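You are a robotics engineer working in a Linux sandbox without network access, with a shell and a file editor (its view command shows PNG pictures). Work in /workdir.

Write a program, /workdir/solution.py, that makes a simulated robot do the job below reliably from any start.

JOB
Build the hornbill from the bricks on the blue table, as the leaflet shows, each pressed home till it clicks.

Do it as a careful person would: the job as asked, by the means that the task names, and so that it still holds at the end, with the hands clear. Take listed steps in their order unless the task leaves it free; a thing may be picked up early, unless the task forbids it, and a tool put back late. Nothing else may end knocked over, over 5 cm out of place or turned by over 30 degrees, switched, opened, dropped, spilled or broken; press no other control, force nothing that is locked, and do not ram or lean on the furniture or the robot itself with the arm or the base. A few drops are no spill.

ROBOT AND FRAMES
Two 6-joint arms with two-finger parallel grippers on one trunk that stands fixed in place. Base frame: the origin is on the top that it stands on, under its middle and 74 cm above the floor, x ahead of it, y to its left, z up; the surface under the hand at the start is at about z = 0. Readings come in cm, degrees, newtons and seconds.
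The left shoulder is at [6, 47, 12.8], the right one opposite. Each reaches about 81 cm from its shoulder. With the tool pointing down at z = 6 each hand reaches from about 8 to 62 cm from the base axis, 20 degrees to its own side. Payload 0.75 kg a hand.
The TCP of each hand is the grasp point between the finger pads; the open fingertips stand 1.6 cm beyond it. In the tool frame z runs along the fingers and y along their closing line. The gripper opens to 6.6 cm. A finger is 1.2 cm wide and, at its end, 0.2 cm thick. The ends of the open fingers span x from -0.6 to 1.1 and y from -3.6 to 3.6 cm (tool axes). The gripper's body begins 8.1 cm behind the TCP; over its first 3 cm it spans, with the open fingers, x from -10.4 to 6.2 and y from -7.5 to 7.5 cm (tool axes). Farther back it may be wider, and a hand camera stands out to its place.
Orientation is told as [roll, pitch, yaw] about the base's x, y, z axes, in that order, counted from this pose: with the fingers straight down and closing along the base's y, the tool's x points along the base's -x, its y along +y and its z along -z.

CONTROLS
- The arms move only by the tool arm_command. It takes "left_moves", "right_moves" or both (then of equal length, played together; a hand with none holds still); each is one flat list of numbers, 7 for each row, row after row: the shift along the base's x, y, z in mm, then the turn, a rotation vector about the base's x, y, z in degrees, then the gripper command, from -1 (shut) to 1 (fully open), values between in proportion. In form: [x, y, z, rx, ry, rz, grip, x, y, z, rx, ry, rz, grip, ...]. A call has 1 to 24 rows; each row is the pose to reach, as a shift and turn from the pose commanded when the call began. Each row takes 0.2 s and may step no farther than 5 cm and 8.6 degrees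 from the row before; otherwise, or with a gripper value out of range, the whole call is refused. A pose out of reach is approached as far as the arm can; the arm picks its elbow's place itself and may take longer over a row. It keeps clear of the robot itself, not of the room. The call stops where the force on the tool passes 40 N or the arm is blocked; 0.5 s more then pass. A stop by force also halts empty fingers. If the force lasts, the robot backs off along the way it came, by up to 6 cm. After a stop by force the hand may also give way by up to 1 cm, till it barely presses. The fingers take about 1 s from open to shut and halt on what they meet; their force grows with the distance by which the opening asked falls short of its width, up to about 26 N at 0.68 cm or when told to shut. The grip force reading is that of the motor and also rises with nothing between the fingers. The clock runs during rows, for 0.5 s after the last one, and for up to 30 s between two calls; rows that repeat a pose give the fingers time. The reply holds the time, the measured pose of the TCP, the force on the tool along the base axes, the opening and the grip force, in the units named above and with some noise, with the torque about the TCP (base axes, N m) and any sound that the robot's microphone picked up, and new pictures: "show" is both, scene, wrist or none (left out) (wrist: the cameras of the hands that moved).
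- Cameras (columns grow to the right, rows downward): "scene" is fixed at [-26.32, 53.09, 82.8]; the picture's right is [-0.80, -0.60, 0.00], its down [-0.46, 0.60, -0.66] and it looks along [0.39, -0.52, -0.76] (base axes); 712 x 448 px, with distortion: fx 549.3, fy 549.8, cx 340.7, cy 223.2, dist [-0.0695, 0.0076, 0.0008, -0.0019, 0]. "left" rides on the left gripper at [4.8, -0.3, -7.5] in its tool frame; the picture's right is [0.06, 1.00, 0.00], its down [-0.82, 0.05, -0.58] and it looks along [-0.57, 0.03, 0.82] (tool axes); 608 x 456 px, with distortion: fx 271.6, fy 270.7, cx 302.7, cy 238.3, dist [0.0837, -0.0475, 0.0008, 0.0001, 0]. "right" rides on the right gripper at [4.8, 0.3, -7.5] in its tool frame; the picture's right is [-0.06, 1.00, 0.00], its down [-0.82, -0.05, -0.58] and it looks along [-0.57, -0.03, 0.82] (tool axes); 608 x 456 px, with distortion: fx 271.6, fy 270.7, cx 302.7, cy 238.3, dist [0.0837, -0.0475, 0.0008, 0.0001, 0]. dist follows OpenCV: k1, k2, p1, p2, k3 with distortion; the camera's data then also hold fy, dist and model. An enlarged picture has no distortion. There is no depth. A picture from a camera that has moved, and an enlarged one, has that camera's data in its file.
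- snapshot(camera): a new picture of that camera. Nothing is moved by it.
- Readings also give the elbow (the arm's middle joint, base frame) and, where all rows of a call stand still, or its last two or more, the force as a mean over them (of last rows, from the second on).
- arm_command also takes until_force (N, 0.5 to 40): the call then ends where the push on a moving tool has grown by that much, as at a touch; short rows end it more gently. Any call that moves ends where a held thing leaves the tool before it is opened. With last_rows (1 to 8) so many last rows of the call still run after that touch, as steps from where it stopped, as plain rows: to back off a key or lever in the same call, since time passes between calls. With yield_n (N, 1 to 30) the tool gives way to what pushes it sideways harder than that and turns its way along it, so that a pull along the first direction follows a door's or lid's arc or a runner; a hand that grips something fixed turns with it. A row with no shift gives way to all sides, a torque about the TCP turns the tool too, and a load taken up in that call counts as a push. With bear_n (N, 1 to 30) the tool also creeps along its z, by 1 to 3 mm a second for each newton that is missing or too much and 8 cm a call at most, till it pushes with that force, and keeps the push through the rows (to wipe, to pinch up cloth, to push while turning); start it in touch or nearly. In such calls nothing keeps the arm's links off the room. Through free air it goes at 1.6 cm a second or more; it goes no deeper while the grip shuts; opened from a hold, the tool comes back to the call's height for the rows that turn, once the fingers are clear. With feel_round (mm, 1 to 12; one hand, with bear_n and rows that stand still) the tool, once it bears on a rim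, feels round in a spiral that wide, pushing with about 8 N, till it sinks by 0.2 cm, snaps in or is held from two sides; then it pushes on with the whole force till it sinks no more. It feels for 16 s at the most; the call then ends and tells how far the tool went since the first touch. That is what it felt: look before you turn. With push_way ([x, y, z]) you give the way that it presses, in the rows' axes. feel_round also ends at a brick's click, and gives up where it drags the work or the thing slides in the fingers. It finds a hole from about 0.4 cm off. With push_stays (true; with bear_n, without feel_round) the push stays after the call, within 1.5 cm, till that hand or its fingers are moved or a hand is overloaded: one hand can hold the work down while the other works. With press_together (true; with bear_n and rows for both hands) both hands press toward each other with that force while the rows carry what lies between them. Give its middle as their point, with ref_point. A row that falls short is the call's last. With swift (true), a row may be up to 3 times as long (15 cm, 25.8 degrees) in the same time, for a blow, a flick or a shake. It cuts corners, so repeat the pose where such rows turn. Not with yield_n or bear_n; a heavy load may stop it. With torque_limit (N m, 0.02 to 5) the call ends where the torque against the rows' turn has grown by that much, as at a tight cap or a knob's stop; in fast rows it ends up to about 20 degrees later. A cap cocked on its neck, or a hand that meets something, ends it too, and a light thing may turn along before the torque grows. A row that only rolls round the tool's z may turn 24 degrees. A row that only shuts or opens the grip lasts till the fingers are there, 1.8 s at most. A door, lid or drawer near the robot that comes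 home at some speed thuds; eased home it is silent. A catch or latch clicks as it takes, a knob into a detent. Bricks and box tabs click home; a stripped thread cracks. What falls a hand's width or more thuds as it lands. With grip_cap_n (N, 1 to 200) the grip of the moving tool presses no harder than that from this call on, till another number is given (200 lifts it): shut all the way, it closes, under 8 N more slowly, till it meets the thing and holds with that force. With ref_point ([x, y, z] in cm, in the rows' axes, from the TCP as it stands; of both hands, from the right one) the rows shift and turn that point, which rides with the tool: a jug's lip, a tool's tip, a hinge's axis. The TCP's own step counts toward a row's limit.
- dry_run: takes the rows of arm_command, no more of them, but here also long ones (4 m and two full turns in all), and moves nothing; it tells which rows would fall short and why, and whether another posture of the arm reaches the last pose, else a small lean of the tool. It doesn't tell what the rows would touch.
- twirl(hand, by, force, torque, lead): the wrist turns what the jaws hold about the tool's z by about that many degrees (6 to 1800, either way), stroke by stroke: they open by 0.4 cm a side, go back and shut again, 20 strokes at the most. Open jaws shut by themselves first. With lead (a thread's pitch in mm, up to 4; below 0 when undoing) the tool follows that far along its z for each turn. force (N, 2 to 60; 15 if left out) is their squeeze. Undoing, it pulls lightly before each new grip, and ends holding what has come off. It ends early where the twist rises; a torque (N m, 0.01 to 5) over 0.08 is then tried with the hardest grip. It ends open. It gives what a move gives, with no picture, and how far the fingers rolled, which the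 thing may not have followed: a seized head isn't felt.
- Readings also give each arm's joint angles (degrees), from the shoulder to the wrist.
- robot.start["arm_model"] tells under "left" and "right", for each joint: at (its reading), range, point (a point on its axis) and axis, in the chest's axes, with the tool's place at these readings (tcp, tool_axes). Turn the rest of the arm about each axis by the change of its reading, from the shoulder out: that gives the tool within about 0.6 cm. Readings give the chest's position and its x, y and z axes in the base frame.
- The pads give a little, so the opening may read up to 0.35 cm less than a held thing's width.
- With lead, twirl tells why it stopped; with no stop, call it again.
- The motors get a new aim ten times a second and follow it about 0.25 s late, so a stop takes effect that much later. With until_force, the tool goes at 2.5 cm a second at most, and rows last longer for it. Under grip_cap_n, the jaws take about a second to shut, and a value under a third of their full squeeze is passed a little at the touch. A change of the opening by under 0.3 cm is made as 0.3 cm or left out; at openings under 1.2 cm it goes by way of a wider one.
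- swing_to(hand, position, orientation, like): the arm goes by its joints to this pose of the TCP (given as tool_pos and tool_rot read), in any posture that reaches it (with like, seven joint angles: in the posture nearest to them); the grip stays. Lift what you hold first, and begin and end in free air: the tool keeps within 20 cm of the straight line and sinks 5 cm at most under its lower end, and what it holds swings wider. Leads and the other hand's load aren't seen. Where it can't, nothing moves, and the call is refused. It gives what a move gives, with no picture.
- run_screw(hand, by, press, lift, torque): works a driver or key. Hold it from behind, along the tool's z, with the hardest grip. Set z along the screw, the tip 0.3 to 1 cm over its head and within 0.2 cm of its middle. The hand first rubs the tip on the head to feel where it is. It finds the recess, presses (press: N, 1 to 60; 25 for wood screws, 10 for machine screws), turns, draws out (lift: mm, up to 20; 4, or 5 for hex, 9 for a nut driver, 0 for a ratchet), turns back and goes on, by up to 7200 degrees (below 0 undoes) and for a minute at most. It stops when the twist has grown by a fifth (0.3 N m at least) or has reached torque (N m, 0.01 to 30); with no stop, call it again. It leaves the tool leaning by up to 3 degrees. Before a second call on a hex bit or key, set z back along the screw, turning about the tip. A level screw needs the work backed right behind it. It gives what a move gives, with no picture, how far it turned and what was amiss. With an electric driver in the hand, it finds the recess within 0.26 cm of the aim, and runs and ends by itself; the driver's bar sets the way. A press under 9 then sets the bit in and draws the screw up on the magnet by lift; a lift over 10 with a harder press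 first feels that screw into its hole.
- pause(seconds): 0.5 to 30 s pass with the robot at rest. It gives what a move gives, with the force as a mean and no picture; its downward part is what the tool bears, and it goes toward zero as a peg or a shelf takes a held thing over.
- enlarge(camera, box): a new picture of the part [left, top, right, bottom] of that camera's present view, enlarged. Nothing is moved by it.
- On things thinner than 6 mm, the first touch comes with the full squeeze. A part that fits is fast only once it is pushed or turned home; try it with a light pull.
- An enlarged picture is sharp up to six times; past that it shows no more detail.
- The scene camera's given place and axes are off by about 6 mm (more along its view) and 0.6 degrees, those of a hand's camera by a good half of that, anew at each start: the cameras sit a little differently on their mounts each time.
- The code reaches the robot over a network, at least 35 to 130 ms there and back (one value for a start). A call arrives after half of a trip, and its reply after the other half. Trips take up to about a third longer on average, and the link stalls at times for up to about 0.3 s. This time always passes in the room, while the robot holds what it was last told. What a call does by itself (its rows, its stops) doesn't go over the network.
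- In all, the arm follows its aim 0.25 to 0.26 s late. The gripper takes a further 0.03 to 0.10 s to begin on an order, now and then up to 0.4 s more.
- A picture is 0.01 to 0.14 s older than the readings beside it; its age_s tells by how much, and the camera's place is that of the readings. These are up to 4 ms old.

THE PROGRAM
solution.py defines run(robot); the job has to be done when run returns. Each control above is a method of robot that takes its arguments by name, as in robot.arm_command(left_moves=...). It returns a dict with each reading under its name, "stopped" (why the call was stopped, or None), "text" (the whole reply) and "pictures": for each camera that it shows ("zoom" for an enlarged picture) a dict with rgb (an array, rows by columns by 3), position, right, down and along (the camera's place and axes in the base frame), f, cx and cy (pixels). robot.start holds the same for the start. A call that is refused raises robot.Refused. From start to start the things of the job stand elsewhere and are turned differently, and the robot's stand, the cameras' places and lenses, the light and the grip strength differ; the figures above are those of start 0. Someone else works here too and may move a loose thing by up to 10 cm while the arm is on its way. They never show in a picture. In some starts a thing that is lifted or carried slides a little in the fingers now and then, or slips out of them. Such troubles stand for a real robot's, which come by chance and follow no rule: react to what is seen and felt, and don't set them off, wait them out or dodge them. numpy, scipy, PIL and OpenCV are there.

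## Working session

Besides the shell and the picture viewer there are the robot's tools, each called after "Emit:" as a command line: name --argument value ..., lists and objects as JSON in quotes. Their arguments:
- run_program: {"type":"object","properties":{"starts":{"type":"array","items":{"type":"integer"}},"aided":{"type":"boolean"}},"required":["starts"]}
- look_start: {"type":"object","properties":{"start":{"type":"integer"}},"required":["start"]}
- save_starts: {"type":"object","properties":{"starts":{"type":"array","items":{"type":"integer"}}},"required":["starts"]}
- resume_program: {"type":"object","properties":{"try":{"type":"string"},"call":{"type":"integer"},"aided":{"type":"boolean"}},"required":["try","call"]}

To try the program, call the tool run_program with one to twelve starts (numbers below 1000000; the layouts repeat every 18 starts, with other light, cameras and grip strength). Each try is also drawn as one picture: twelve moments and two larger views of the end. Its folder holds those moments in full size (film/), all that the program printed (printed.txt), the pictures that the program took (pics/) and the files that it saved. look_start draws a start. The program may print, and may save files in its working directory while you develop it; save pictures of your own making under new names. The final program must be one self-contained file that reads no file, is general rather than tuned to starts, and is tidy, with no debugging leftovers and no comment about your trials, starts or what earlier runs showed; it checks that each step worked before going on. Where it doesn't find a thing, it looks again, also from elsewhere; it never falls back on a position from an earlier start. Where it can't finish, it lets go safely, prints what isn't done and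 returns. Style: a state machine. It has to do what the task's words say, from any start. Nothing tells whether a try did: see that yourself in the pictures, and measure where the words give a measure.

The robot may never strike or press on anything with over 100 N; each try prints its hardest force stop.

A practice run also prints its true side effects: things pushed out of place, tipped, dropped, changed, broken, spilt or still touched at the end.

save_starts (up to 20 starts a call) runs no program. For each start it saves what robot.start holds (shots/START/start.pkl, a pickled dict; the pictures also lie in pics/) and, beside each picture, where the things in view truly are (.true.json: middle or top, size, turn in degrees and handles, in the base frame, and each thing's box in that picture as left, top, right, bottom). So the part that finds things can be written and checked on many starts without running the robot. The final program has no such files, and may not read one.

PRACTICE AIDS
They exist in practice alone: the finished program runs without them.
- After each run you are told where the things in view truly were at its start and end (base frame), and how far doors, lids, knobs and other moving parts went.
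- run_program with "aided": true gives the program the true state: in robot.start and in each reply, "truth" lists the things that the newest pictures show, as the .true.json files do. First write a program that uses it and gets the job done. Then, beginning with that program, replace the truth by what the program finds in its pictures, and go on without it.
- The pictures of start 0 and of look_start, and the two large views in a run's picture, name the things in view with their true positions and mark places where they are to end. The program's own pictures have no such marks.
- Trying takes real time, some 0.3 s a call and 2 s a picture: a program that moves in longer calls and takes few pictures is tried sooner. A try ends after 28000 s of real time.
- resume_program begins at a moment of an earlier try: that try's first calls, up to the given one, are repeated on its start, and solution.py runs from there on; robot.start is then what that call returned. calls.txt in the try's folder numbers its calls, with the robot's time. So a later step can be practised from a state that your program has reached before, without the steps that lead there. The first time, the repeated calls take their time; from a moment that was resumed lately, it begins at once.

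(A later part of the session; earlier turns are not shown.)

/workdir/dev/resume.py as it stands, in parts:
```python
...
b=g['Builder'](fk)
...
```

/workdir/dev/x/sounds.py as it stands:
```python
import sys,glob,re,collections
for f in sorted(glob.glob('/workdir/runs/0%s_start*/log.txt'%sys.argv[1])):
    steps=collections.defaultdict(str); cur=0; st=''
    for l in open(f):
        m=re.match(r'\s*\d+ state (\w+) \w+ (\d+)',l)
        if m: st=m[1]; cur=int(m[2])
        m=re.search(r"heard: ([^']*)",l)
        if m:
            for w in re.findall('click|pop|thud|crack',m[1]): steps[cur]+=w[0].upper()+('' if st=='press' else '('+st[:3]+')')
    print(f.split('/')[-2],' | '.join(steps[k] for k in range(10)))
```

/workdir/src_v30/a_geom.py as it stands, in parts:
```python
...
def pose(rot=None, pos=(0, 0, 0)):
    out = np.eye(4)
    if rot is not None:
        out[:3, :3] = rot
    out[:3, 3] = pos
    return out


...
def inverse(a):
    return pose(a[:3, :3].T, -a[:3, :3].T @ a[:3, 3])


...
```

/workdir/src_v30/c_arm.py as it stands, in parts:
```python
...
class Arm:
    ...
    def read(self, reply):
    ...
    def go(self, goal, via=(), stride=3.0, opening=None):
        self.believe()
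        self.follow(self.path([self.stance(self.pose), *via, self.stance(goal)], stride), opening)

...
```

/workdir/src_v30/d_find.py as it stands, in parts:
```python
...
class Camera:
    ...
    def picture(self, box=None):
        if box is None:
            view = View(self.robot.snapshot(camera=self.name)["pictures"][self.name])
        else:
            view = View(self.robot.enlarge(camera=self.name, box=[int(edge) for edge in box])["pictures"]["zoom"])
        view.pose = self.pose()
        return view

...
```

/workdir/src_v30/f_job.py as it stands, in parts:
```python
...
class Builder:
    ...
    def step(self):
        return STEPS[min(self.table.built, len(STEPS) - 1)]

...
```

```bash
cd /workdir && cat > dev/x/e4.py <<'E'
def experiment(b):
    arm=b.arm; cam=b.eyes[arm]
    cam.picture(None); cam.picture((122,55,486,328))
    g=b.table.model.place@b.step.seat@pose(pos=(0.6,0,0.9))@inverse(b.hold)
    arm.go(g,stride=1.0)
    cam.picture(None); cam.picture((122,55,486,328))
E
python dev/resume.py 30/109 503 dev/x/e4.py; sed -n 500,506p runs/030_start109/calls.txt | cut -c1-120
```

```text
ok 108455 built 7 arm left
500 701.0 s arm_command
501 701.0 s enlarge
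502 701.2 s dry_run
503 704.2 s arm_command
504 704.2 s enlarge
505 707.1 s arm_command
506 707.1 s enlarge
```

Emit:
resume_program --try "030_start109" --call 503

```text
start 109: the program ran to its end; ended at 706 s after 5 calls; force stops 0; side effects: hornbill is still touched; picture: runs/031_start109/film.png
truly, at the start (base frame, cm): green base plate middle [13.9, 6.8, 0.5], turned 102.0 degrees; brown two-by-four brick middle [22.2, 23.3, 1.2], turned -127.0 degrees; white two-by-two sloped brick middle [11.4, -31.8, 1.2], turned -163.0 degrees; white two-by-three brick middle [9.4, 18.9, 1.2], turned 134.0 degrees; black two-by-two sloped brick middle [33.9, -1.9, 1.2], turned -150.0 degrees; black two-by-two brick middle [16.8, -26.4, 1.2], turned 176.0 degrees; black two-by-two sloped brick middle [11.7, -20.7, 1.2], turned 10.0 degrees; black two-by-two brick middle [18.1, -12.5, 1.2], turned -133.0 degrees; yellow two-by-three sloped brick middle [14.1, 31.3, 1.2], turned -25.0 degrees; red two-by-two sloped brick middle [6.7, -11.5, 1.2], turned 49.0 degrees
truly, at the end (base frame, cm): green base plate middle [13.4, 6.4, 0.5], turned 104.0 degrees; brown two-by-four brick middle [13.4, 6.4, 1.8], turned 104.0 degrees; white two-by-two sloped brick middle [14.5, 1.8, 1.8], turned -76.0 degrees; white two-by-three brick middle [13.2, 7.2, 3.7], turned 104.0 degrees; black two-by-two sloped brick middle [13.8, 4.9, 5.7], turned -76.0 degrees; black two-by-two brick middle [13.0, 8.0, 5.7], turned 104.0 degrees; black two-by-two sloped brick middle [14.1, 3.3, 3.7], turned -76.0 degrees; black two-by-two brick middle [13.4, 6.4, 7.6], turned 104.0 degrees; yellow two-by-three sloped brick middle [12.9, 10.9, 8.5], turned 104.0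 degrees; red two-by-two sloped brick middle [6.7, -11.5, 1.2], turned 49.0 degrees; leaflet middle [-17.0, -5.8, 13.3], turned 89.0 degrees
real 607 cpu 1 strokes 0 halts 0
```

```bash
cd /workdir && python dev/replay.py 31/109 v/a.png 2 608 1 2 4 5
```

```text
(no output)
```

View /workdir/v/a.png

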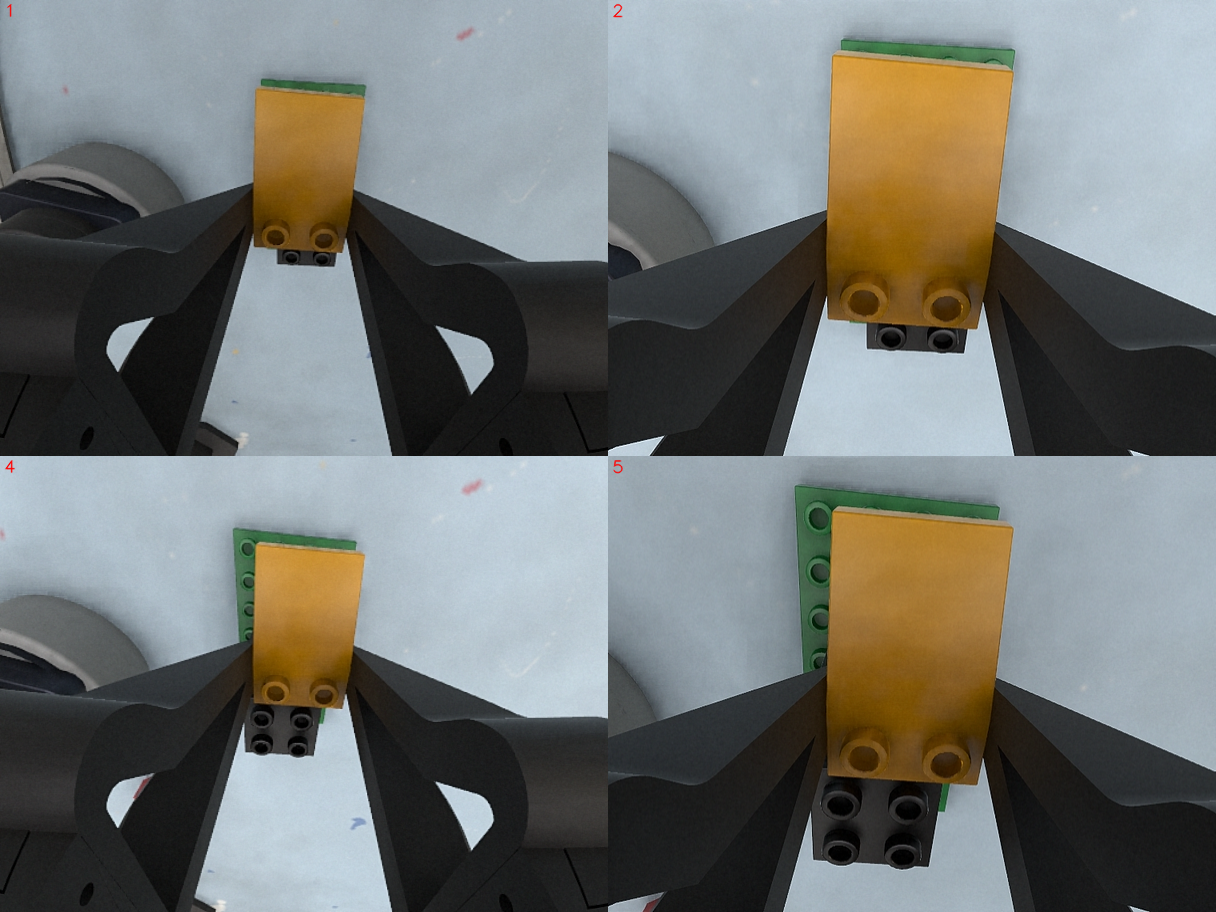

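```bash
cd /workdir && for s in 14 7; do echo == $s; python dev/sum.py 29 $s; grep -h "FAKE\|ON SEAT" runs/029_start$s/log.txt; done; python dev/x/sounds.py 29 | tail -5;  python dev/x/sounds.py 30 | tail -15
```

```text
== 14
[0] step 1: prep SURV@6 <bro2x4b/R 4.50> app gr PUT@51 <bro2x4b/L 1.23> vm app gr fit.... pr. H0.91/-0.22 NOCLICK TAMP@100 click30 H0.90/-0.45
[109] step 2: <whi2x2s/L 1.19> app gr PUT@122 app gr fit...... pr. H0.87/0.56 NOCLICK TAMP@165 click30 H0.92/0.08
[174] step 3: <whi2x3b/R 5.10> app gr PUT@190 <whi2x3b/L 0.80> app gr fit..... pr click20. H0.88/0.14 TAMP@238 click30 H0.89/0.03
[247] step 4: <bla2x2s/L 0.50> app gr fit... pr. H0.91/0.45 NOCLICK TAMP@278 click30 H0.96/-0.62
[287] step 5: <bla2x2b/L 0.97> app gr fit. HALT@310(fake slip: the held thing left the tool) DROP@310 gr fit... pr click15. H0.87/-0.38 TAMP@336 click30 H0.86/-0.25
[345] step 6: <bla2x2s/R 11.98> app <bla2x2s/L 1.30> app gr fit. HALT@380(fake slip: the held thing left the tool) DROP@380 gr fit... pr click15. H0.92/-0.56 TAMP@406 click30 H0.93/-0.49
[415] step 7: <bla2x2b/L 1.06> app SURV@421 app gr fit. HALT@450(fake slip: the held thing left the tool) REC@450 fit. PUT@455 app gr fit... pr ! pop@489. H0.92/-0.53 NOCLICK TAMP@493 H0.92/-0.80 NOCLICK TAMP@505 H0.84/-0.85 NOCLICK TAMP@517 H0.87/-0.94 NOCLICK
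[529] step 8: <yel2x3s/R 5.76> app gr PUT@547 <yel2x3s/L 1.24> app gr fit ! thud@576 HALT@578(fake slip: the held thing left the tool) DROP@578 <yel2x3s/LT 1.69> app SURV@592 app gr PUT@627 <yel2x3s/L 0.50> app gr fit..... pr. H0.88/-0.43 NOCLICK TAMP@668 click30 H0.88/-0.43
[677] step 9: <red2x2s/L 2.50> app gr fit HALT@696(fake slip: the held thing left the tool) DROP@696 <red2x2s/LT 3.74> app gr ! pop@714 PUT@720 <red2x2s/L 0.50> app gr fit. PUT@745 vm SURV@760 vm SURV@776 vm SURV@793 vm SURV@808 vm SURV@825 vm SURV@842 vm SURV@858 vm SURV@875 vm SURV@891 vm SURV@907 vm SURV@923 vm SURV@940 vm SURV@956 vm app gr fit... pr. H0.39/1.27 NOCLICK TAMP@1002 H0.39/1.27 NOCLICK H0.35/1.27 NOCLICK TAMP@1017 H0.40/1.27 NOCLICK H0.36/1.27 NOCLICK TAMP@1032 H0.37/1.27 NOCLICK H0.41/1.27 NOCLICK DROP@1047 <red2x2s/LT 6.81> app gr PUT@1074 <red2x2s/L 0.50> app gr fit. PUT@1099
 309 FAKE 4 [0.31 0.27 2.95] [0.17 0.00 -0.65]
 313   ON SEAT 0.88 [3.38 3.01 3.44] [-0.32 0.36 -0.76]
 379 FAKE 5 [0.92 0.55 2.89] [-0.49 0.03 -1.13]
 383   ON SEAT 0.88 [7.19 3.04 3.19] [-0.36 0.21 -14.27]
 449 FAKE 6 [-0.03 -0.18 2.08] [-0.35 -0.09 -0.26]
 577 FAKE 7 [-1.60 -4.00 6.54] [-0.66 -0.94 -12.10]
 581   ON SEAT 0.49 [-16.63 -12.41 -8.33] [-3.68 23.81 -1.14]
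 695 FAKE 8 [0.11 0.02 3.39] [-1.13 0.35 0.50]
 699   ON SEAT 0.56 [9.41 -0.39 13.67] [1.37 13.84 0.29]
1050   ON SEAT 0.58 [14.79 5.07 4.81] [12.41 -18.88 0.05]
== 7
[0] step 1: prep SURV@7 <bro2x4b/R 0.50> vm app gr fit..... pr click29. H0.86/-0.15 TAMP@95 click30 H0.85/-0.46
[104] step 2: <whi2x2s/L 5.40> app gr PUT@121 <whi2x2s/R 0.80> app gr fit HALT@154(fake slip: the held thing left the tool) DROP@154 SURV@158 app gr fit... pr. H0.87/1.01 NOCLICK TAMP@200 click30 H0.89/0.23
[209] step 3: <whi2x3b/R 0.50> app gr fit. HALT@234(fake slip: the held thing left the tool) DROP@234 <whi2x3b/RT 5.40> app gr PUT@255 <whi2x3b/R 0.50> app <whi2x3b/RT 0.41> gr PUT@278 <whi2x3b/R 0.50> app gr fit........ pr click20. H0.88/0.26 TAMP@325 click30 H0.86/0.19
[334] step 4: <bla2x2s/R 0.50> app gr fit. HALT@357(fake slip: the held thing left the tool) DROP@357 gr app SURV@374 <bla2x2s/L 4.50> app gr PUT@629 <bla2x2s/R 2.11> app gr fit... pr. H0.86/-0.13 NOCLICK TAMP@671 click30 H0.87/-0.80
[680] step 5: <bla2x2b/R 0.50> app gr fit HALT@699(fake slip: the held thing left the tool) DROP@699 <bla2x2b/RT 0.74> app SURV@714 app gr PUT@742 <bla2x2b/R 0.50> app gr fit.... pr. H0.83/0.72 NOCLICK TAMP@780 click30 H0.82/-0.66
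[789] step 6: <bla2x2b/L 1.01> app SURV@797 <bla2x2s/R 7.21> app gr PUT@888 app gr fit. HALT@919(fake slip: the held thing left the tool) DROP@919 app gr fit..... pr click15. H0.88/-0.99 TAMP@960 click30 H0.88/-1.08
[969] step 7: <bla2x2b/L 5.01> app gr PUT@987 <bla2x2b/R 1.00> app gr fit. HALT@1021(fake slip: the held thing left the tool) DROP@1021 SURV@1028
 153 FAKE 1 [-7.50 -0.77 8.32] [-1.10 -0.78 -35.98]
 233 FAKE 2 [0.18 -0.54 2.84] [-0.39 -0.30 -0.17]
 237   ON SEAT 0.41 [11.36 -0.91 -0.49] [-1.90 -5.21 -1.10]
 356 FAKE 3 [0.77 0.05 3.78] [-0.60 -1.83 -0.03]
 360   ON SEAT 0.60 [0.57 0.01 -5.81] [-4.24 -11.22 -0.74]
 698 FAKE 4 [0.23 -2.91 3.62] [-0.64 0.14 0.30]
 702   ON SEAT 0.60 [-5.42 2.21 -8.87] [3.65 5.74 -0.01]
 918 FAKE 5 [0.25 0.91 4.24] [1.95 -1.43 2.42]
 922   ON SEAT 0.52 [-0.60 -3.18 2.34] [-7.03 -18.30 -1.56]
1020 FAKE 6 [-0.25 0.30 3.39] [0.92 -1.49 0.34]
1024   ON SEAT 0.36 [-4.82 4.28 5.46] [8.57 23.51 6.80]
029_start2 C | C | CP(rel)C(tam) | C | C | C |  |  |  | 
029_start4 C(tam) | C(tam) | C | C(tam) | C(tam) | T(fit)C | C(tam) | C | P(put)P(put)C(put)P(put)P(put)C(put)C(put) | 
029_start6 C | C(tam) | C |  |  |  |  |  |  | 
029_start7 C | C(tam) | C | C(tam) | C(tam) | C |  |  |  | 
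029_start8 C | C(tam) | C(tam) | C(tam) | C(tam) | C(tam) | C(tam) | C(tam) | T(fit)C | 
030_start100 C | C | C | C | C | C(tam) | C(tam) | C | C(tam) | 
030_start101 C | C(tam) | C | C(tam) | C(tam) | C | C | C(tam) | C | 
030_start102 C(tam) | C(tam) | C | C(tam) | C(tam) | C(tam) | C(tam) | C | C | 
030_start103 C | C | C | C | C(tam) | C | C(tam) | C | C(tam) | 
030_start104 C | C(tam) | C | C(tam) | C | P(tam)C(tam) | C | C | C | 
030_start105 C | C(tam) | C(tam) | C(tam) | C | C | C | C | C | 
030_start106 C(tam) | C(tam) | C(tam) | C | C(tam) | C(tam) | C(tam) | CP(rec)CPCP(rel)C(rel) | C(tam) | 
030_start107 C | C(tam) | C | CPC(tam) | C | C | C | C(tam) | C(tam) | 
030_start108 C | C | C | C | C | CPC(tam) | C(tam) | C(fit) | C | 
030_start109 C | C | C(tam) | C(tam) | C(tam) | C(tam) | C(tam) |  |  | 
030_start110 C | C(fit) | C(tam) | C | C(tam) | C(tam) | C(tam) | C | C(tam) | 
030_start111 C | C | C | C | C(tam) | C | C(tam) | C(tam) | C(tam) | 
```

```bash
cd /workdir && awk '$1>=915 && $1<=970' runs/029_start7/log.txt | grep -v "state\|hold" | cut -c1-150; python dev/replay.py 29/7 v/a.png 4 400 917-968
```

```text
 915   sight 0.62 [-0.67 -0.30 0.11 -0.88 0.48 -1.84]
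 915   MISS [3.09 9.74 24.33] [2.49 -1.79 2.83] F [-2.10 -4.00 -0.20] lag [3.76 -2.08 -3.76]
 918 FAKE 5 [0.25 0.91 4.24] [1.95 -1.43 2.42]
 919 HALT fake slip: the held thing left the tool
 922   sight 0.53 [0.03 0.01 0.01 1.43 -0.99 -0.30]
 922   ON SEAT 0.52 [-0.60 -3.18 2.34] [-7.03 -18.30 -1.56]
 925 seen right white 2x3 brick [0.00 0.00 0.00] 0.35 [-9.93 -7.98 0.51] 90.20 1.42
 926 seen right black 2x2 slope [0.00 0.00 0.00] 0.89 [18.80 -25.61 -0.23] 59.11 0.40
 927 seen right black 2x2 brick [0.00 0.00 0.00] 0.34 [19.08 -10.66 -1.51] 6.76 0.05
 928 plan black 2x2 slope right 1.15 [59.23 24.90 0.75 -0.12 0.00 0.00]   
 932 seen right black 2x2 slope [0.00 0.00 0.00] 0.84 [18.68 -25.42 -0.03] 59.33 0.76
 932 learn black 2x2 slope [-0.21 -0.03 0.22] lean [1.62 -1.76 0.00] 0.06
 933 plan black 2x2 slope right 0.64 [59.60 24.77 0.75 -0.28 0.00 0.00]   
 936   sight 0.92 [-0.01 0.02 0.04 0.28 0.18 0.19]
 936 learn black 2x2 slope [0.00 0.00 0.19] lean [1.32 -1.61 0.00] 0.02
 936   off [0.29 -0.08 -3.14]
 938   sight 0.94 [-0.04 0.08 0.00 0.10 0.27 0.20]
 938 learn black 2x2 slope [-0.04 0.08 0.20] lean [1.03 -1.66 0.00] 0.02
 938   off [0.05 0.09 0.04]
 939   gap 3.05
 945   sight 0.69 [-0.03 -0.11 -0.01 -0.72 0.13 0.13]
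 945   MISS [9.22 3.65 35.28] [0.69 -2.10 0.29] F [-2.40 -4.80 -1.40] lag [2.31 -2.90 -4.58]
 945 learn green base plate [-0.04 0.02 -0.00] lean [1.33 -1.71 0.00] -0.03
 947   sight 0.62 [-0.02 0.02 -0.04 -0.12 0.10 0.25]
 947   MISS [4.05 -0.44 8.55] [-0.19 0.81 -1.44] F [-1.00 0.30 1.60] lag [0.72 1.95 -0.80]
 949   sight 0.53 [-0.03 0.01 -0.01 0.02 0.02 0.05]
 949   MISS [-0.76 0.26 3.90] [-0.08 0.03 -0.04] F [-0.80 0.10 6.60] lag [0.04 0.00 1.76]
 951   sight 0.49 [0.01 -0.02 0.01 -0.00 0.03 -0.01]
 951   MISS [-1.47 -0.63 3.60] [-0.23 0.23 0.22] F [-0.50 0.50 8.20] lag [0.19 0.96 1.81]
 953   sight 0.54 [0.09 0.00 0.01 -0.06 0.06 -0.17]
 953   MISS [0.16 -0.15 2.83] [0.16 0.06 -0.16] F [-1.20 -0.50 2.80] lag [0.33 -0.51 0.80]
 954   push 10 [0.30 0.50 5.30] 0.24 
 955    >> ['heard: click']
 955   push 15 [1.40 1.30 5.50] -0.01 click
 957   sight 0.51 [-0.19 -0.24 0.01 0.03 -0.02 0.19]
 957   MISS [3.48 -0.20 -0.36] [0.11 -0.71 0.30] F [1.10 0.80 2.10] lag [-1.85 -2.53 -0.20]
 960   sight 0.57 [-0.17 -0.27 -0.04 -0.10 -0.10 -0.01]
 960   HOME 0.88 [0.27 0.01 -0.99] [-0.10 -0.83 0.06] True
 965   push 30 [-0.30 2.60 24.10] -0.02 click
 969   sight 0.56 [-0.04 -0.36 -0.01 -0.01 -0.04 -0.06]
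 969   HOME 0.88 [0.21 0.00 -1.08] [0.15 -0.68 0.09] True
```

View /workdir/v/a.png

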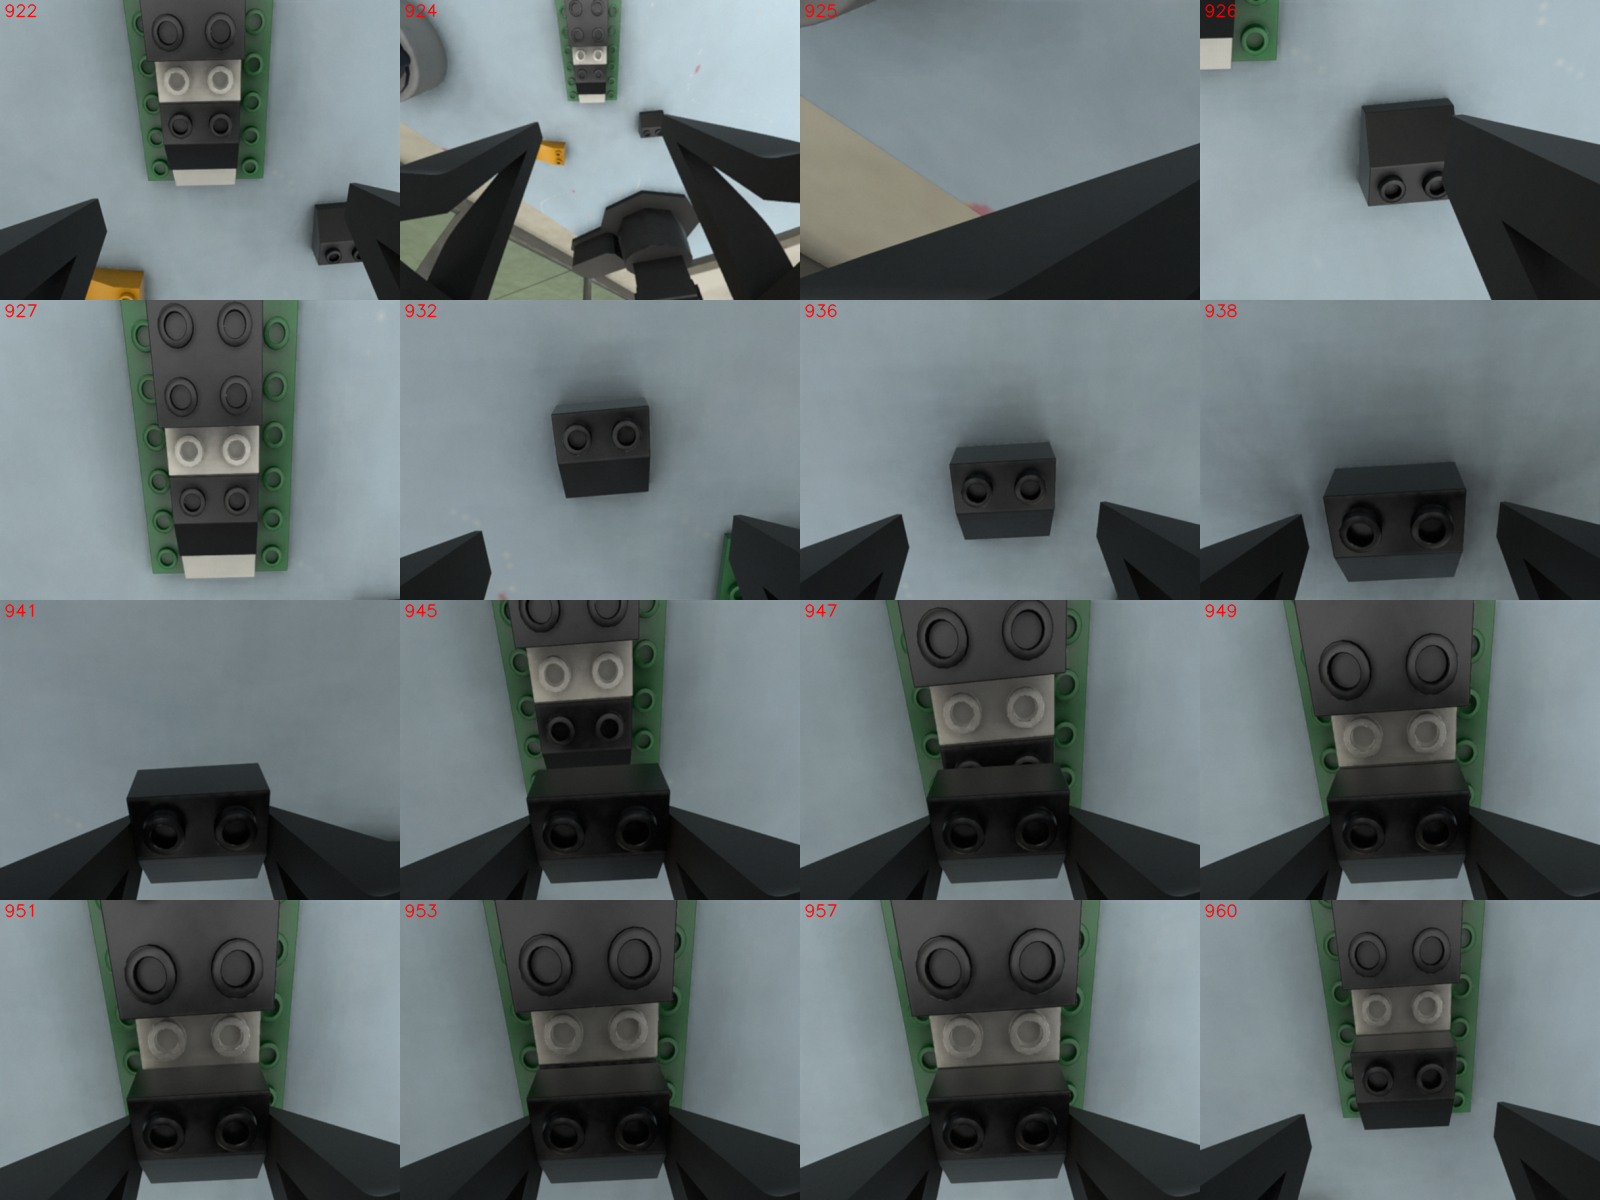

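```bash
cd /workdir && for s in 2 4 6 11; do echo == $s; python dev/sum.py 29 $s | tail -2; grep -h "FAKE\|ON SEAT" runs/029_start$s/log.txt | tail -3; done; python - <<'E'
import glob,re,numpy as np
v=[];h=[]
for f in glob.glob('/workdir/runs/030_*/log.txt')+glob.glob('/workdir/runs/024_*/log.txt'):
    L=open(f).read().split('\n')
    for a,b in zip(L,L[1:]):
        if ' sight ' in a and 'MISS' in b: v.append(float(a.split()[2]))
        if ' sight ' in a and 'HOME' in b: h.append(float(a.split()[2]))
print(len(v),np.percentile(v,[0,1,2,5,10,25,50,75]),len(h),np.percentile(h,[0,1,2,5,10,25,50,75]))
E
```

```text
== 2
[252] step 6: <bla2x2s/L 1.06> vm app gr fit... pr click20. H0.80/-0.73 TAMP@290 click30 H0.83/-1.10
[299] step 7: <bla2x2b/L 0.50> app gr fit HALT@317(fake slip: the held thing left the tool) DROP@317 SURV@324 <bla2x2b/LT 3.66> app SURV@341 app SURV@398 SURV@435
 316 FAKE 6 [-0.23 -0.04 3.87] [-0.40 0.70 -1.88]
 320   ON SEAT 0.55 [-14.46 1.51 -13.20] [3.32 -9.16 0.45]
== 4
[851] step 8: <yel2x3s/R 6.89> app gr fit. HALT@875(fake slip: the held thing left the tool) DROP@875 SURV@878 app gr fit... pr click10. H0.84/0.14 TAMP@918 click30 H0.83/0.00
[927] step 9: <red2x2s/L 4.80> app gr PUT@943 <red2x2s/R 0.80> app gr fit HALT@977(fake slip: the held thing left the tool) DROP@977 gr PUT@991 ! pop, pop@994 HALT@996(row 5 (right hand): the force on the tool passed its limit a) REC@996 PUT@997 ! click, pop@1000 ! pop, click, click', 'stopped in row 3 (right hand): the force on the tool passed its limit at 50 N (the readings are from after the stop); the commanded pose is now the measured one@1002 HALT@1002(row 3 (right hand): the force on the  …… orce on the tool passed its limit a) REC@1065 PUT@1066 app SURV@1080 <red2x2s/LT 3.47> app gr PUT@1106 <red2x2s/R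 0.80> app gr fit. PUT@1136 vm app gr
 878   ON SEAT 0.40 [-10.08 4.40 0.13] [5.92 12.72 2.46]
 976 FAKE 8 [-2.44 -1.21 2.77] [1.23 -2.92 31.25]
 980   ON SEAT 0.59 [4.60 -3.37 0.69] [-9.04 -8.05 0.72]
== 6
[286] step 3: <whi2x3b/R 0.50> app gr app gr fit. HALT@319(fake slip: the held thing left the tool) DROP@319 gr fit... pr click20. H0.89/0.09 TAMP@346 click30 H0.87/0.13
[355] step 4: <bla2x2s/R 0.56> app gr fit HALT@374(fake slip: the held thing left the tool) DROP@374 <bla2x2s/L 4.80> app gr PUT@391 <bla2x2s/R 0.80> app SURV@412 app SURV@441 SURV@611 <bla2x2b/L 0.50> app app SURV@626 app app SURV@645 app app SURV@664 app app SURV@683 app app SURV@702 app app SURV@721 app app SURV@740 app app SURV@759 app app SURV@778 app app SURV@797 app app SURV@816 app app
 318 FAKE 2 [-0.62 0.06 2.05] [-0.53 0.34 0.38]
 322   ON SEAT 0.89 [-6.41 -0.09 3.79] [0.01 -0.26 0.39]
 373 FAKE 3 [-7.34 -0.71 5.41] [-0.60 -0.04 11.75]
== 11
[0] step 1: prep SURV@6 <bro2x4b/R 4.50> app gr PUT@75 <bro2x4b/L 1.45> vm app gr fit... pr. H0.91/-0.11 TAMP@122 click30 H0.91/-0.31
[131] step 2: <whi2x2s/L 0.50> app gr fit. HALT@153(fake slip: the held thing left the tool) DROP@153 SURV@161 app gr app gr app SURV@202 app SURV@221 <whi2x3b/R 2.16> app SURV@449 app SURV@466 app SURV@483 app SURV@499 app SURV@516 app SURV@533 app SURV@550 app SURV@567 <whi2x2s/L 1.80> app SURV@587 <whi2x3b/R 2.40> app SURV@602 app SURV@618 app SURV@636 app SURV@653 app SURV@670 app SURV@687 app SURV@704 app SURV@721 app
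 152 FAKE 1 [1.43 0.14 2.23] [-0.03 -1.14 -1.78]
 156   ON SEAT 0.48 [0.18 -0.87 4.92] [-7.79 -9.87 4.32]
1137 [0.   0.73 0.74 0.76 0.77 0.79 0.82 0.84] 337 [0.56  0.588 0.67  0.758 0.77  0.8   0.82  0.85 ]
```

```bash
cd /workdir && awk '$1>=317 && $1<=440' runs/029_start2/log.txt | grep "seen.*0\.[5-9][0-9] \[\|plan\|learn\|HALT" | cut -c1-130 | head -20; echo; awk '$1>=374 && $1<=445' runs/029_start6/log.txt | grep "seen.*0\.[4-9][0-9] \[\|plan\|learn\|HALT\|down\|hold\|gap" | cut -c1-130 | head -30; python dev/replay.py 29/2 v/a.png 4 400 320 322 339-341 394-398; python dev/replay.py 29/6 v/b.png 4 400 376-412; python dev/replay.py 29/11 v/c.png 4 400 156-158 176-202;  python dev/replay.py 29/4 v/d.png 4 400 980-1010
```

```text
 317 HALT fake slip: the held thing left the tool
 333 seen scene black 2x2 brick [0.00 -90.00 0.00] 0.66 [2.89 7.39 -1.21] 74.89 1.79
 335 plan black 2x2 brick left 3.66 [-94.71 39.91 1.13 -10.40 -24.14 6.52]   TIPPED
 387 seen scene black 2x2 brick [0.00 -90.00 0.00] 0.67 [2.86 7.39 -0.89] 74.66 1.93
 393 plan black 2x2 brick left 3.65 [-94.71 39.91 1.13 -10.63 -24.11 6.61]   TIPPED
 434 seen right black 2x2 slope [-90.00 0.00 0.00] 0.78 [12.38 45.48 -0.45] 92.11 2.16

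 374 HALT fake slip: the held thing left the tool
 379 plan black 2x2 slope left 4.80 [-40.45 30.32 0.75 -13.97 0.00 0.00]   
 382 seen left black 2x2 slope [0.00 0.00 0.00] 0.94 [27.32 26.25 0.05] 127.10 1.40
 382 learn black 2x2 slope [-1.54 -1.06 1.52] lean [1.38 -0.23 0.00] -0.00
 383 plan black 2x2 slope left 4.00 [-43.91 29.90 0.75 -8.99 0.00 0.00]   
 386 learn black 2x2 slope [0.08 0.19 -0.10] lean [2.24 -0.35 0.00] 0.04
 388 learn black 2x2 slope [0.11 0.03 0.10] lean [2.31 -0.14 0.00] -0.05
 389   gap 3.04
 391   hold 0.93 [-0.02 0.00 -0.01 0.04 -0.14 0.08] [-0.01 0.00 0.64]
 391 state put_down left 3
 394   hold 0.80 [0.01 -0.00 0.16 0.17 0.45 0.05] [-0.01 0.00 0.80]
 396   down 0.28 [0.00 0.00 1.60]
 397   down 0.68 [0.50 -4.80 10.40]
 405 plan black 2x2 slope right 0.80 [77.20 41.96 0.75 1.94 0.00 0.00]   
 431 seen right black 2x2 slope [0.00 0.00 0.00] 0.49 [14.73 -5.97 -0.20] 79.25 0.14
 435 plan black 2x2 slope right 0.50 [77.90 41.64 0.75 1.35 0.00 0.00]   
```

View /workdir/v/a.png

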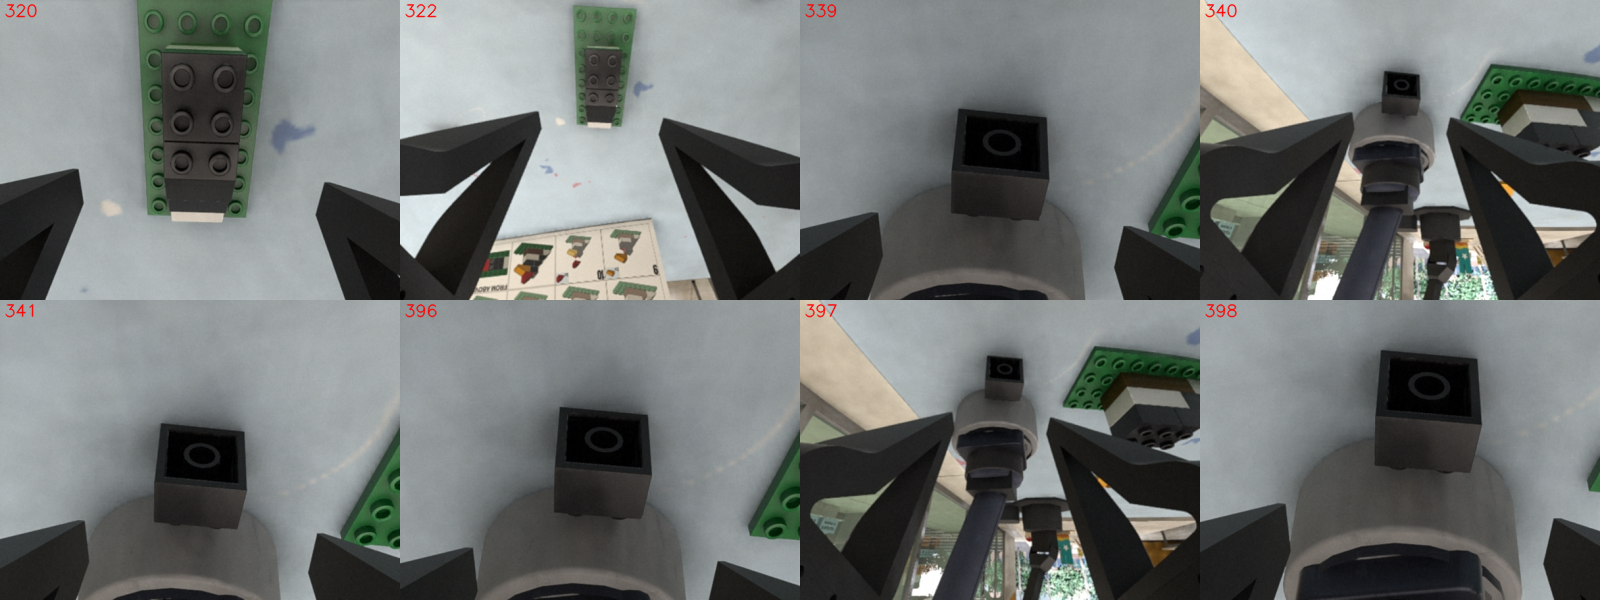

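View /workdir/v/b.png

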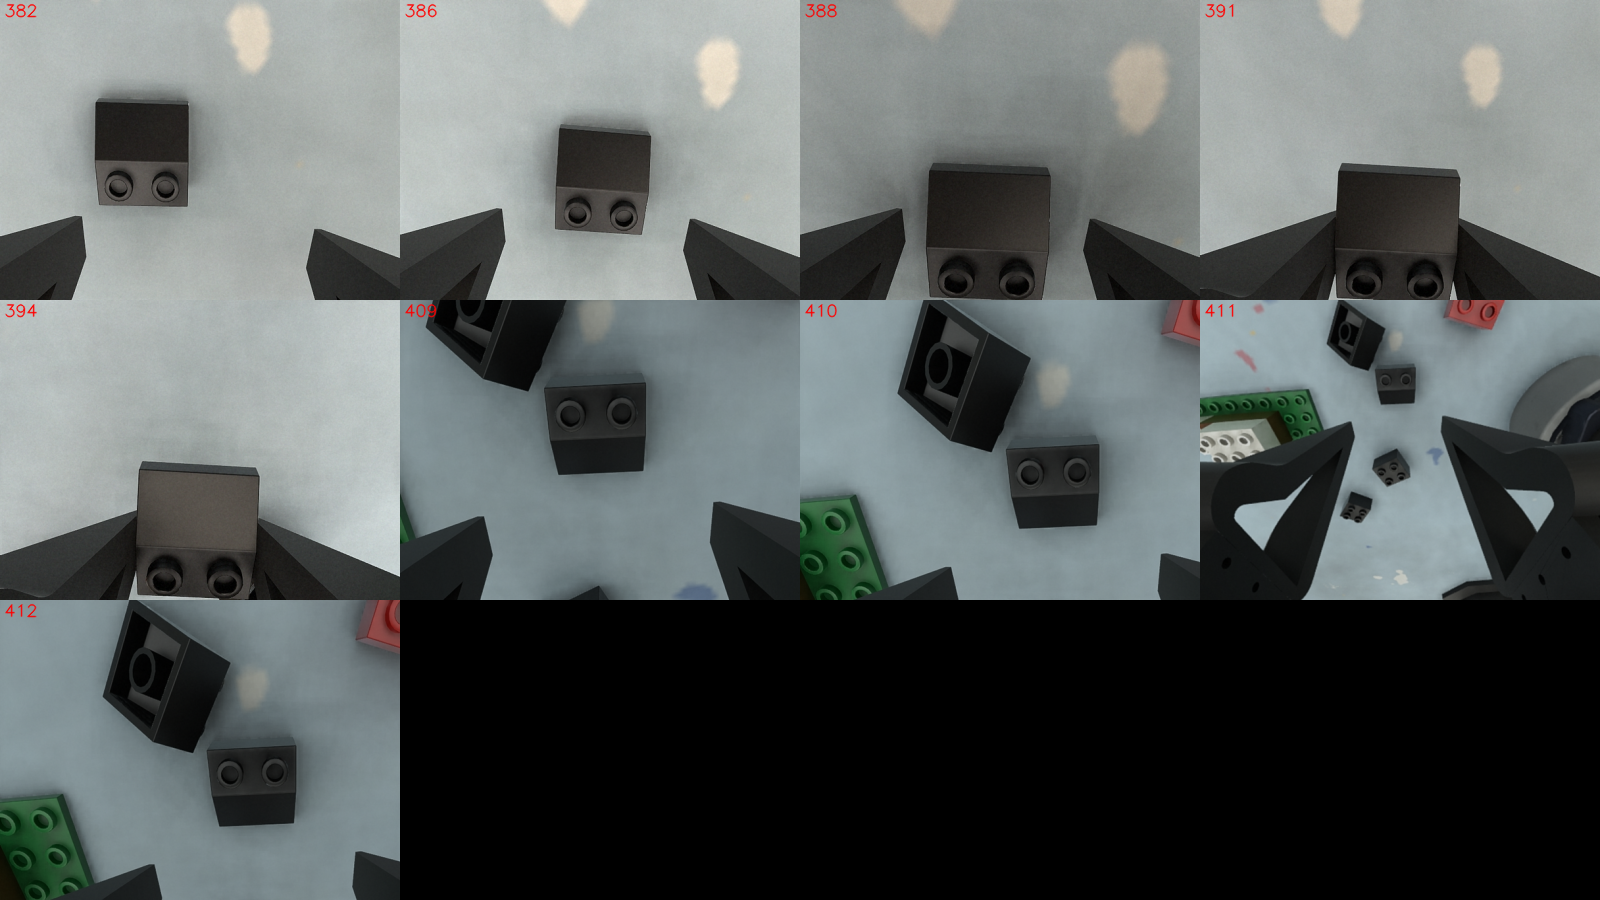

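View /workdir/v/c.png

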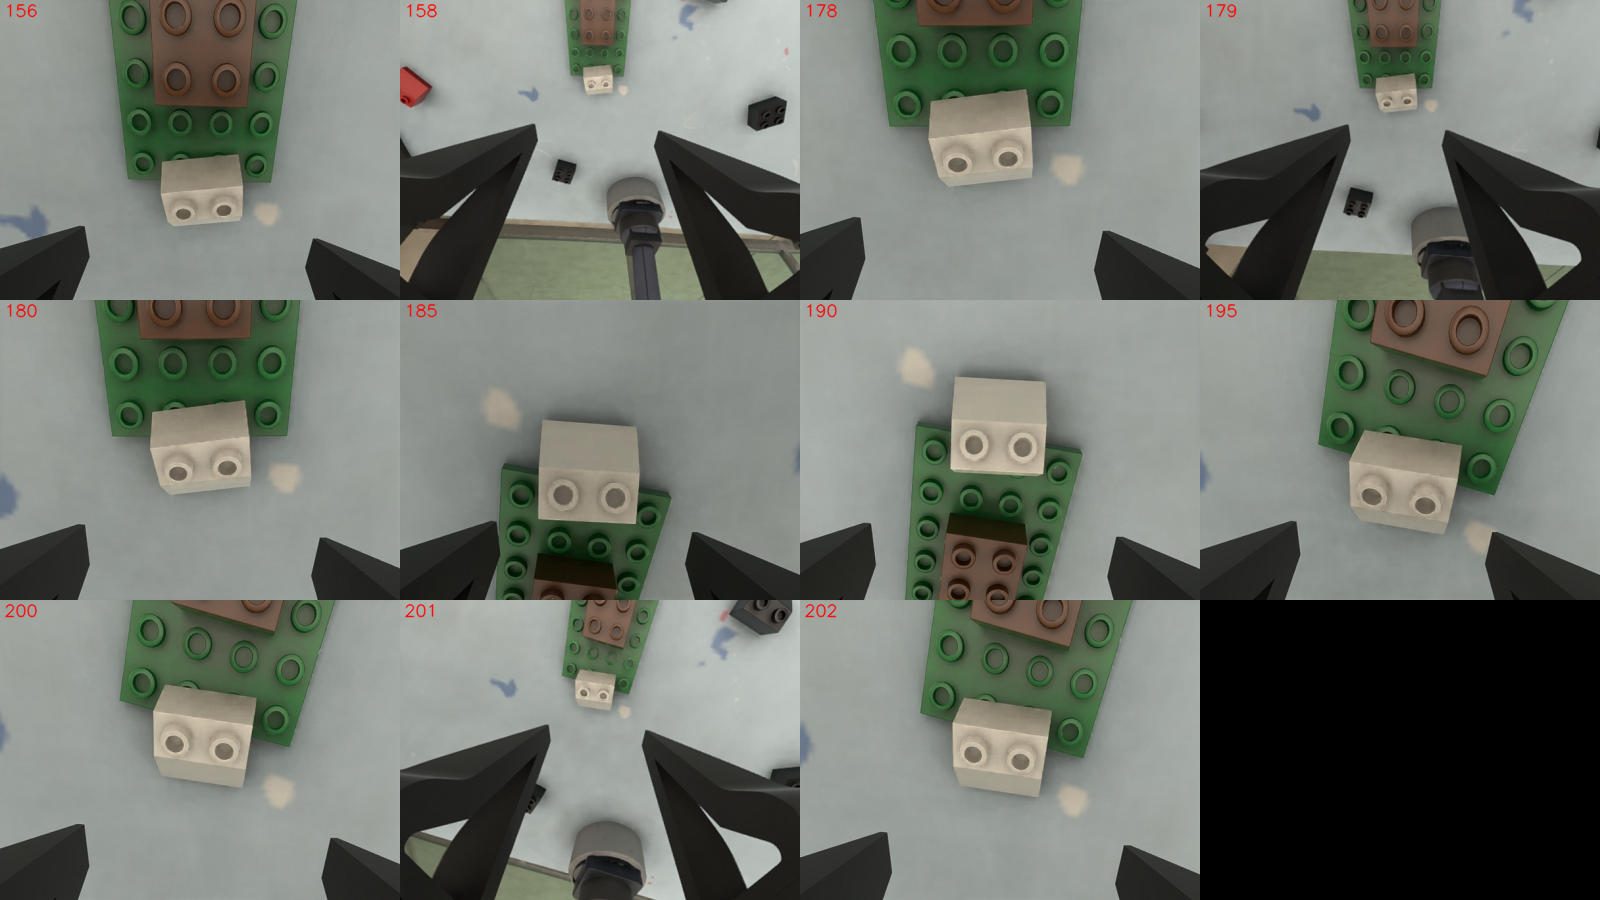

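View /workdir/v/d.png

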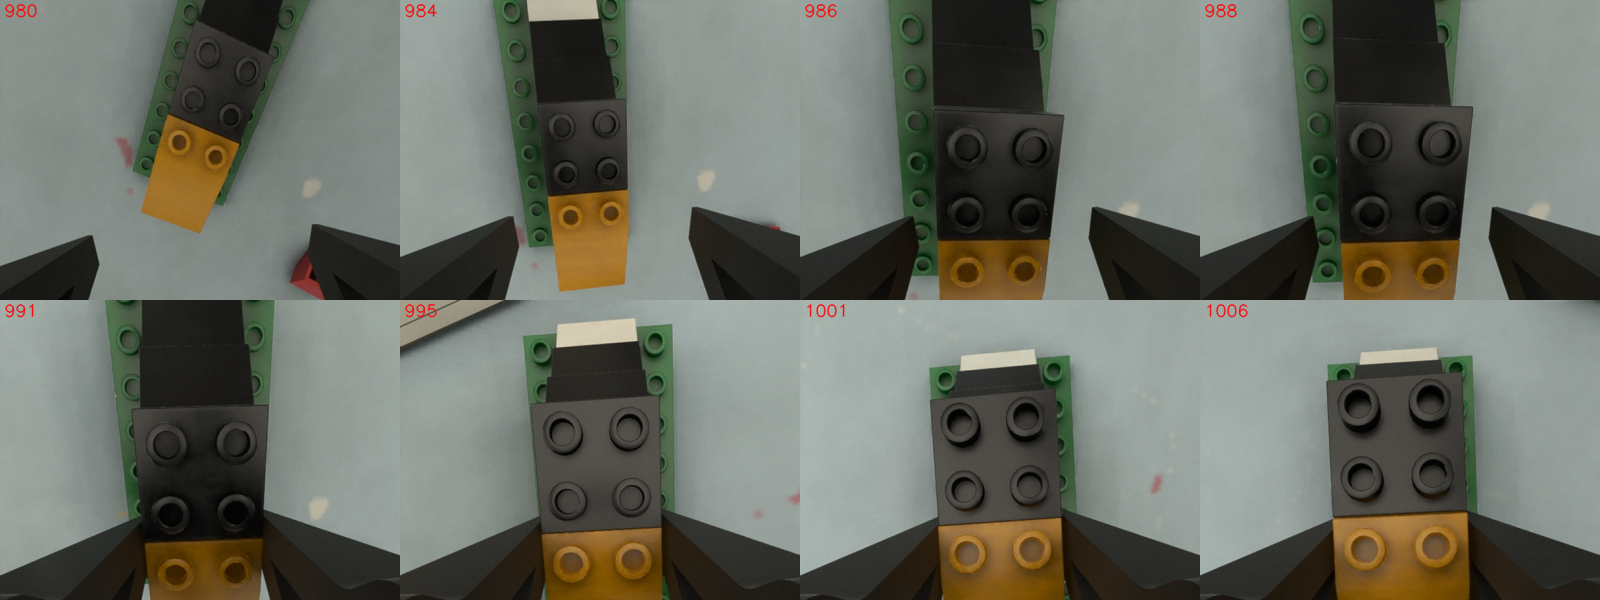

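```bash
cd /workdir && awk '$1>=977 && $1<=1004' runs/029_start4/log.txt | cut -c1-150; awk '$1>=153 && $1<=205' runs/029_start11/log.txt | grep "seen.*0\.[4-9][0-9] \[\|plan\|learn\|HALT\|down\|hold\|gap\|sight" | cut -c1-130 | head -30
```

```text
 977 HALT fake slip: the held thing left the tool
 977 state dropped right 8
 980   sight 0.84 [-0.09 -0.18 0.01 -0.61 -0.22 0.20]
 980   ON SEAT 0.59 [4.60 -3.37 0.69] [-9.04 -8.05 0.72]
 980 state choose right 8
 981 plan red 2x2 slope right 1.00 [65.73 36.65 9.08 6.34 -5.27 10.88]   
 981 state grasp right 8
 984   sight 0.61 [0.30 0.16 -1.50 0.31 -0.20 3.92]
 984 learn red 2x2 slope [0.30 0.16 3.92] lean [-2.20 0.75 0.00] -0.11
 984   off [0.36 0.54 -4.74]
 986   sight 0.76 [0.12 0.19 -0.48 -0.61 -0.31 0.62]
 986 learn red 2x2 slope [0.12 0.19 0.62] lean [-2.20 0.75 0.00] -0.11
 986   off [0.21 0.26 -0.43]
 988   sight 0.78 [-0.01 -0.02 -0.01 -1.28 -0.89 -0.67]
 988 learn red 2x2 slope [-0.01 -0.02 -0.67] lean [-2.20 0.75 0.00] -0.11
 988   off [-0.03 0.08 0.10]
 989   gap 3.26
 991   hold 0.67 [-1.24 0.03 0.03 0.43 -32.36 0.48] [0.57 0.05 1.13]
 991 state deliver right 8
 991 state put_down right 8
 991 spot cost 1.03
 994    >> ['heard: pop, pop']
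 995   hold 0.72 [0.50 0.15 -0.21 -4.51 -0.17 -3.14] [0.25 0.12 0.70]
 996    >> ['stopped in row 5 (right hand): the force on the tool passed its limit at 48 N (the readings are from after the stop); the commanded pose 
 996 HALT stopped in row 5 (right hand): the force on the tool passed its limit at 48 N (the readings are from after the stop); the commanded pose is 
 996 state recover right 8
 997 state choose right 8
 997 state deliver right 8
 997 state put_down right 8
 997 spot cost 0.15
1000    >> ['heard: click, pop']
1001   hold 0.66 [0.11 0.00 -0.21 -1.14 -7.18 -0.73] [0.21 0.13 0.50]
1002    >> ['heard: pop, click, click', 'stopped in row 3 (right hand): the force on the tool passed its limit at 50 N (the readings are from after th
1002 HALT stopped in row 3 (right hand): the force on the tool passed its limit at 50 N (the readings are from after the stop); the commanded pose is 
1002 state recover right 8
1003 state choose right 8
1003 state deliver right 8
1003 state put_down right 8
1003 spot cost 0.03
 153 HALT fake slip: the held thing left the tool
 156   sight 0.78 [-0.06 0.00 -0.12 -0.09 0.43 -0.09]
 160 seen left white 2x2 slope [0.00 0.00 0.00] 0.43 [21.95 10.20 0.37] 13.84 3.73
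 168 seen scene white 2x2 slope [0.00 0.00 0.00] 0.51 [21.19 9.37 -0.28] -175.12 9.17
 174 plan white 2x2 slope left 4.01 [-68.17 40.39 0.75 -106.95 0.00 0.00]   
 178 seen left white 2x2 slope [0.00 0.00 0.00] 0.44 [22.07 10.36 0.69] 13.77 0.88
 180 seen left white 2x2 slope [0.00 0.00 0.00] 0.46 [22.10 10.40 0.74] 13.72 0.49
 180 learn white 2x2 slope [1.25 0.86 -171.16] lean [-2.18 -4.51 0.00] -0.55
 181 plan white 2x2 slope left 5.77 [-66.47 40.02 0.75 80.19 0.00 0.00]   
 185   sight 0.47 [0.25 0.02 0.21 0.02 0.90 0.23]
 187 plan white 2x2 slope left 6.77 [-66.47 40.02 0.75 80.19 0.00 0.00]   
 190 seen left white 2x2 slope [0.00 0.00 0.00] 0.53 [21.15 10.12 -0.26] -162.98 9.18
 190 learn white 2x2 slope [-1.00 -0.22 -175.80] lean [-2.18 -4.51 0.00] -0.55
 191 plan white 2x2 slope left 6.69 [-67.63 39.93 0.50 -95.00 7.32 -5.55]   
 195   sight 0.44 [0.51 0.13 0.36 -1.34 -3.58 -1.25]
 197 plan white 2x2 slope left 8.69 [-67.63 39.93 0.50 -95.00 7.32 -5.55]   
 200 seen left white 2x2 slope [0.00 0.00 0.00] 0.41 [22.30 10.21 0.15] 14.21 4.22
 202 seen left white 2x2 slope [0.00 0.00 0.00] 0.40 [22.30 10.24 0.09] 14.15 3.87
```

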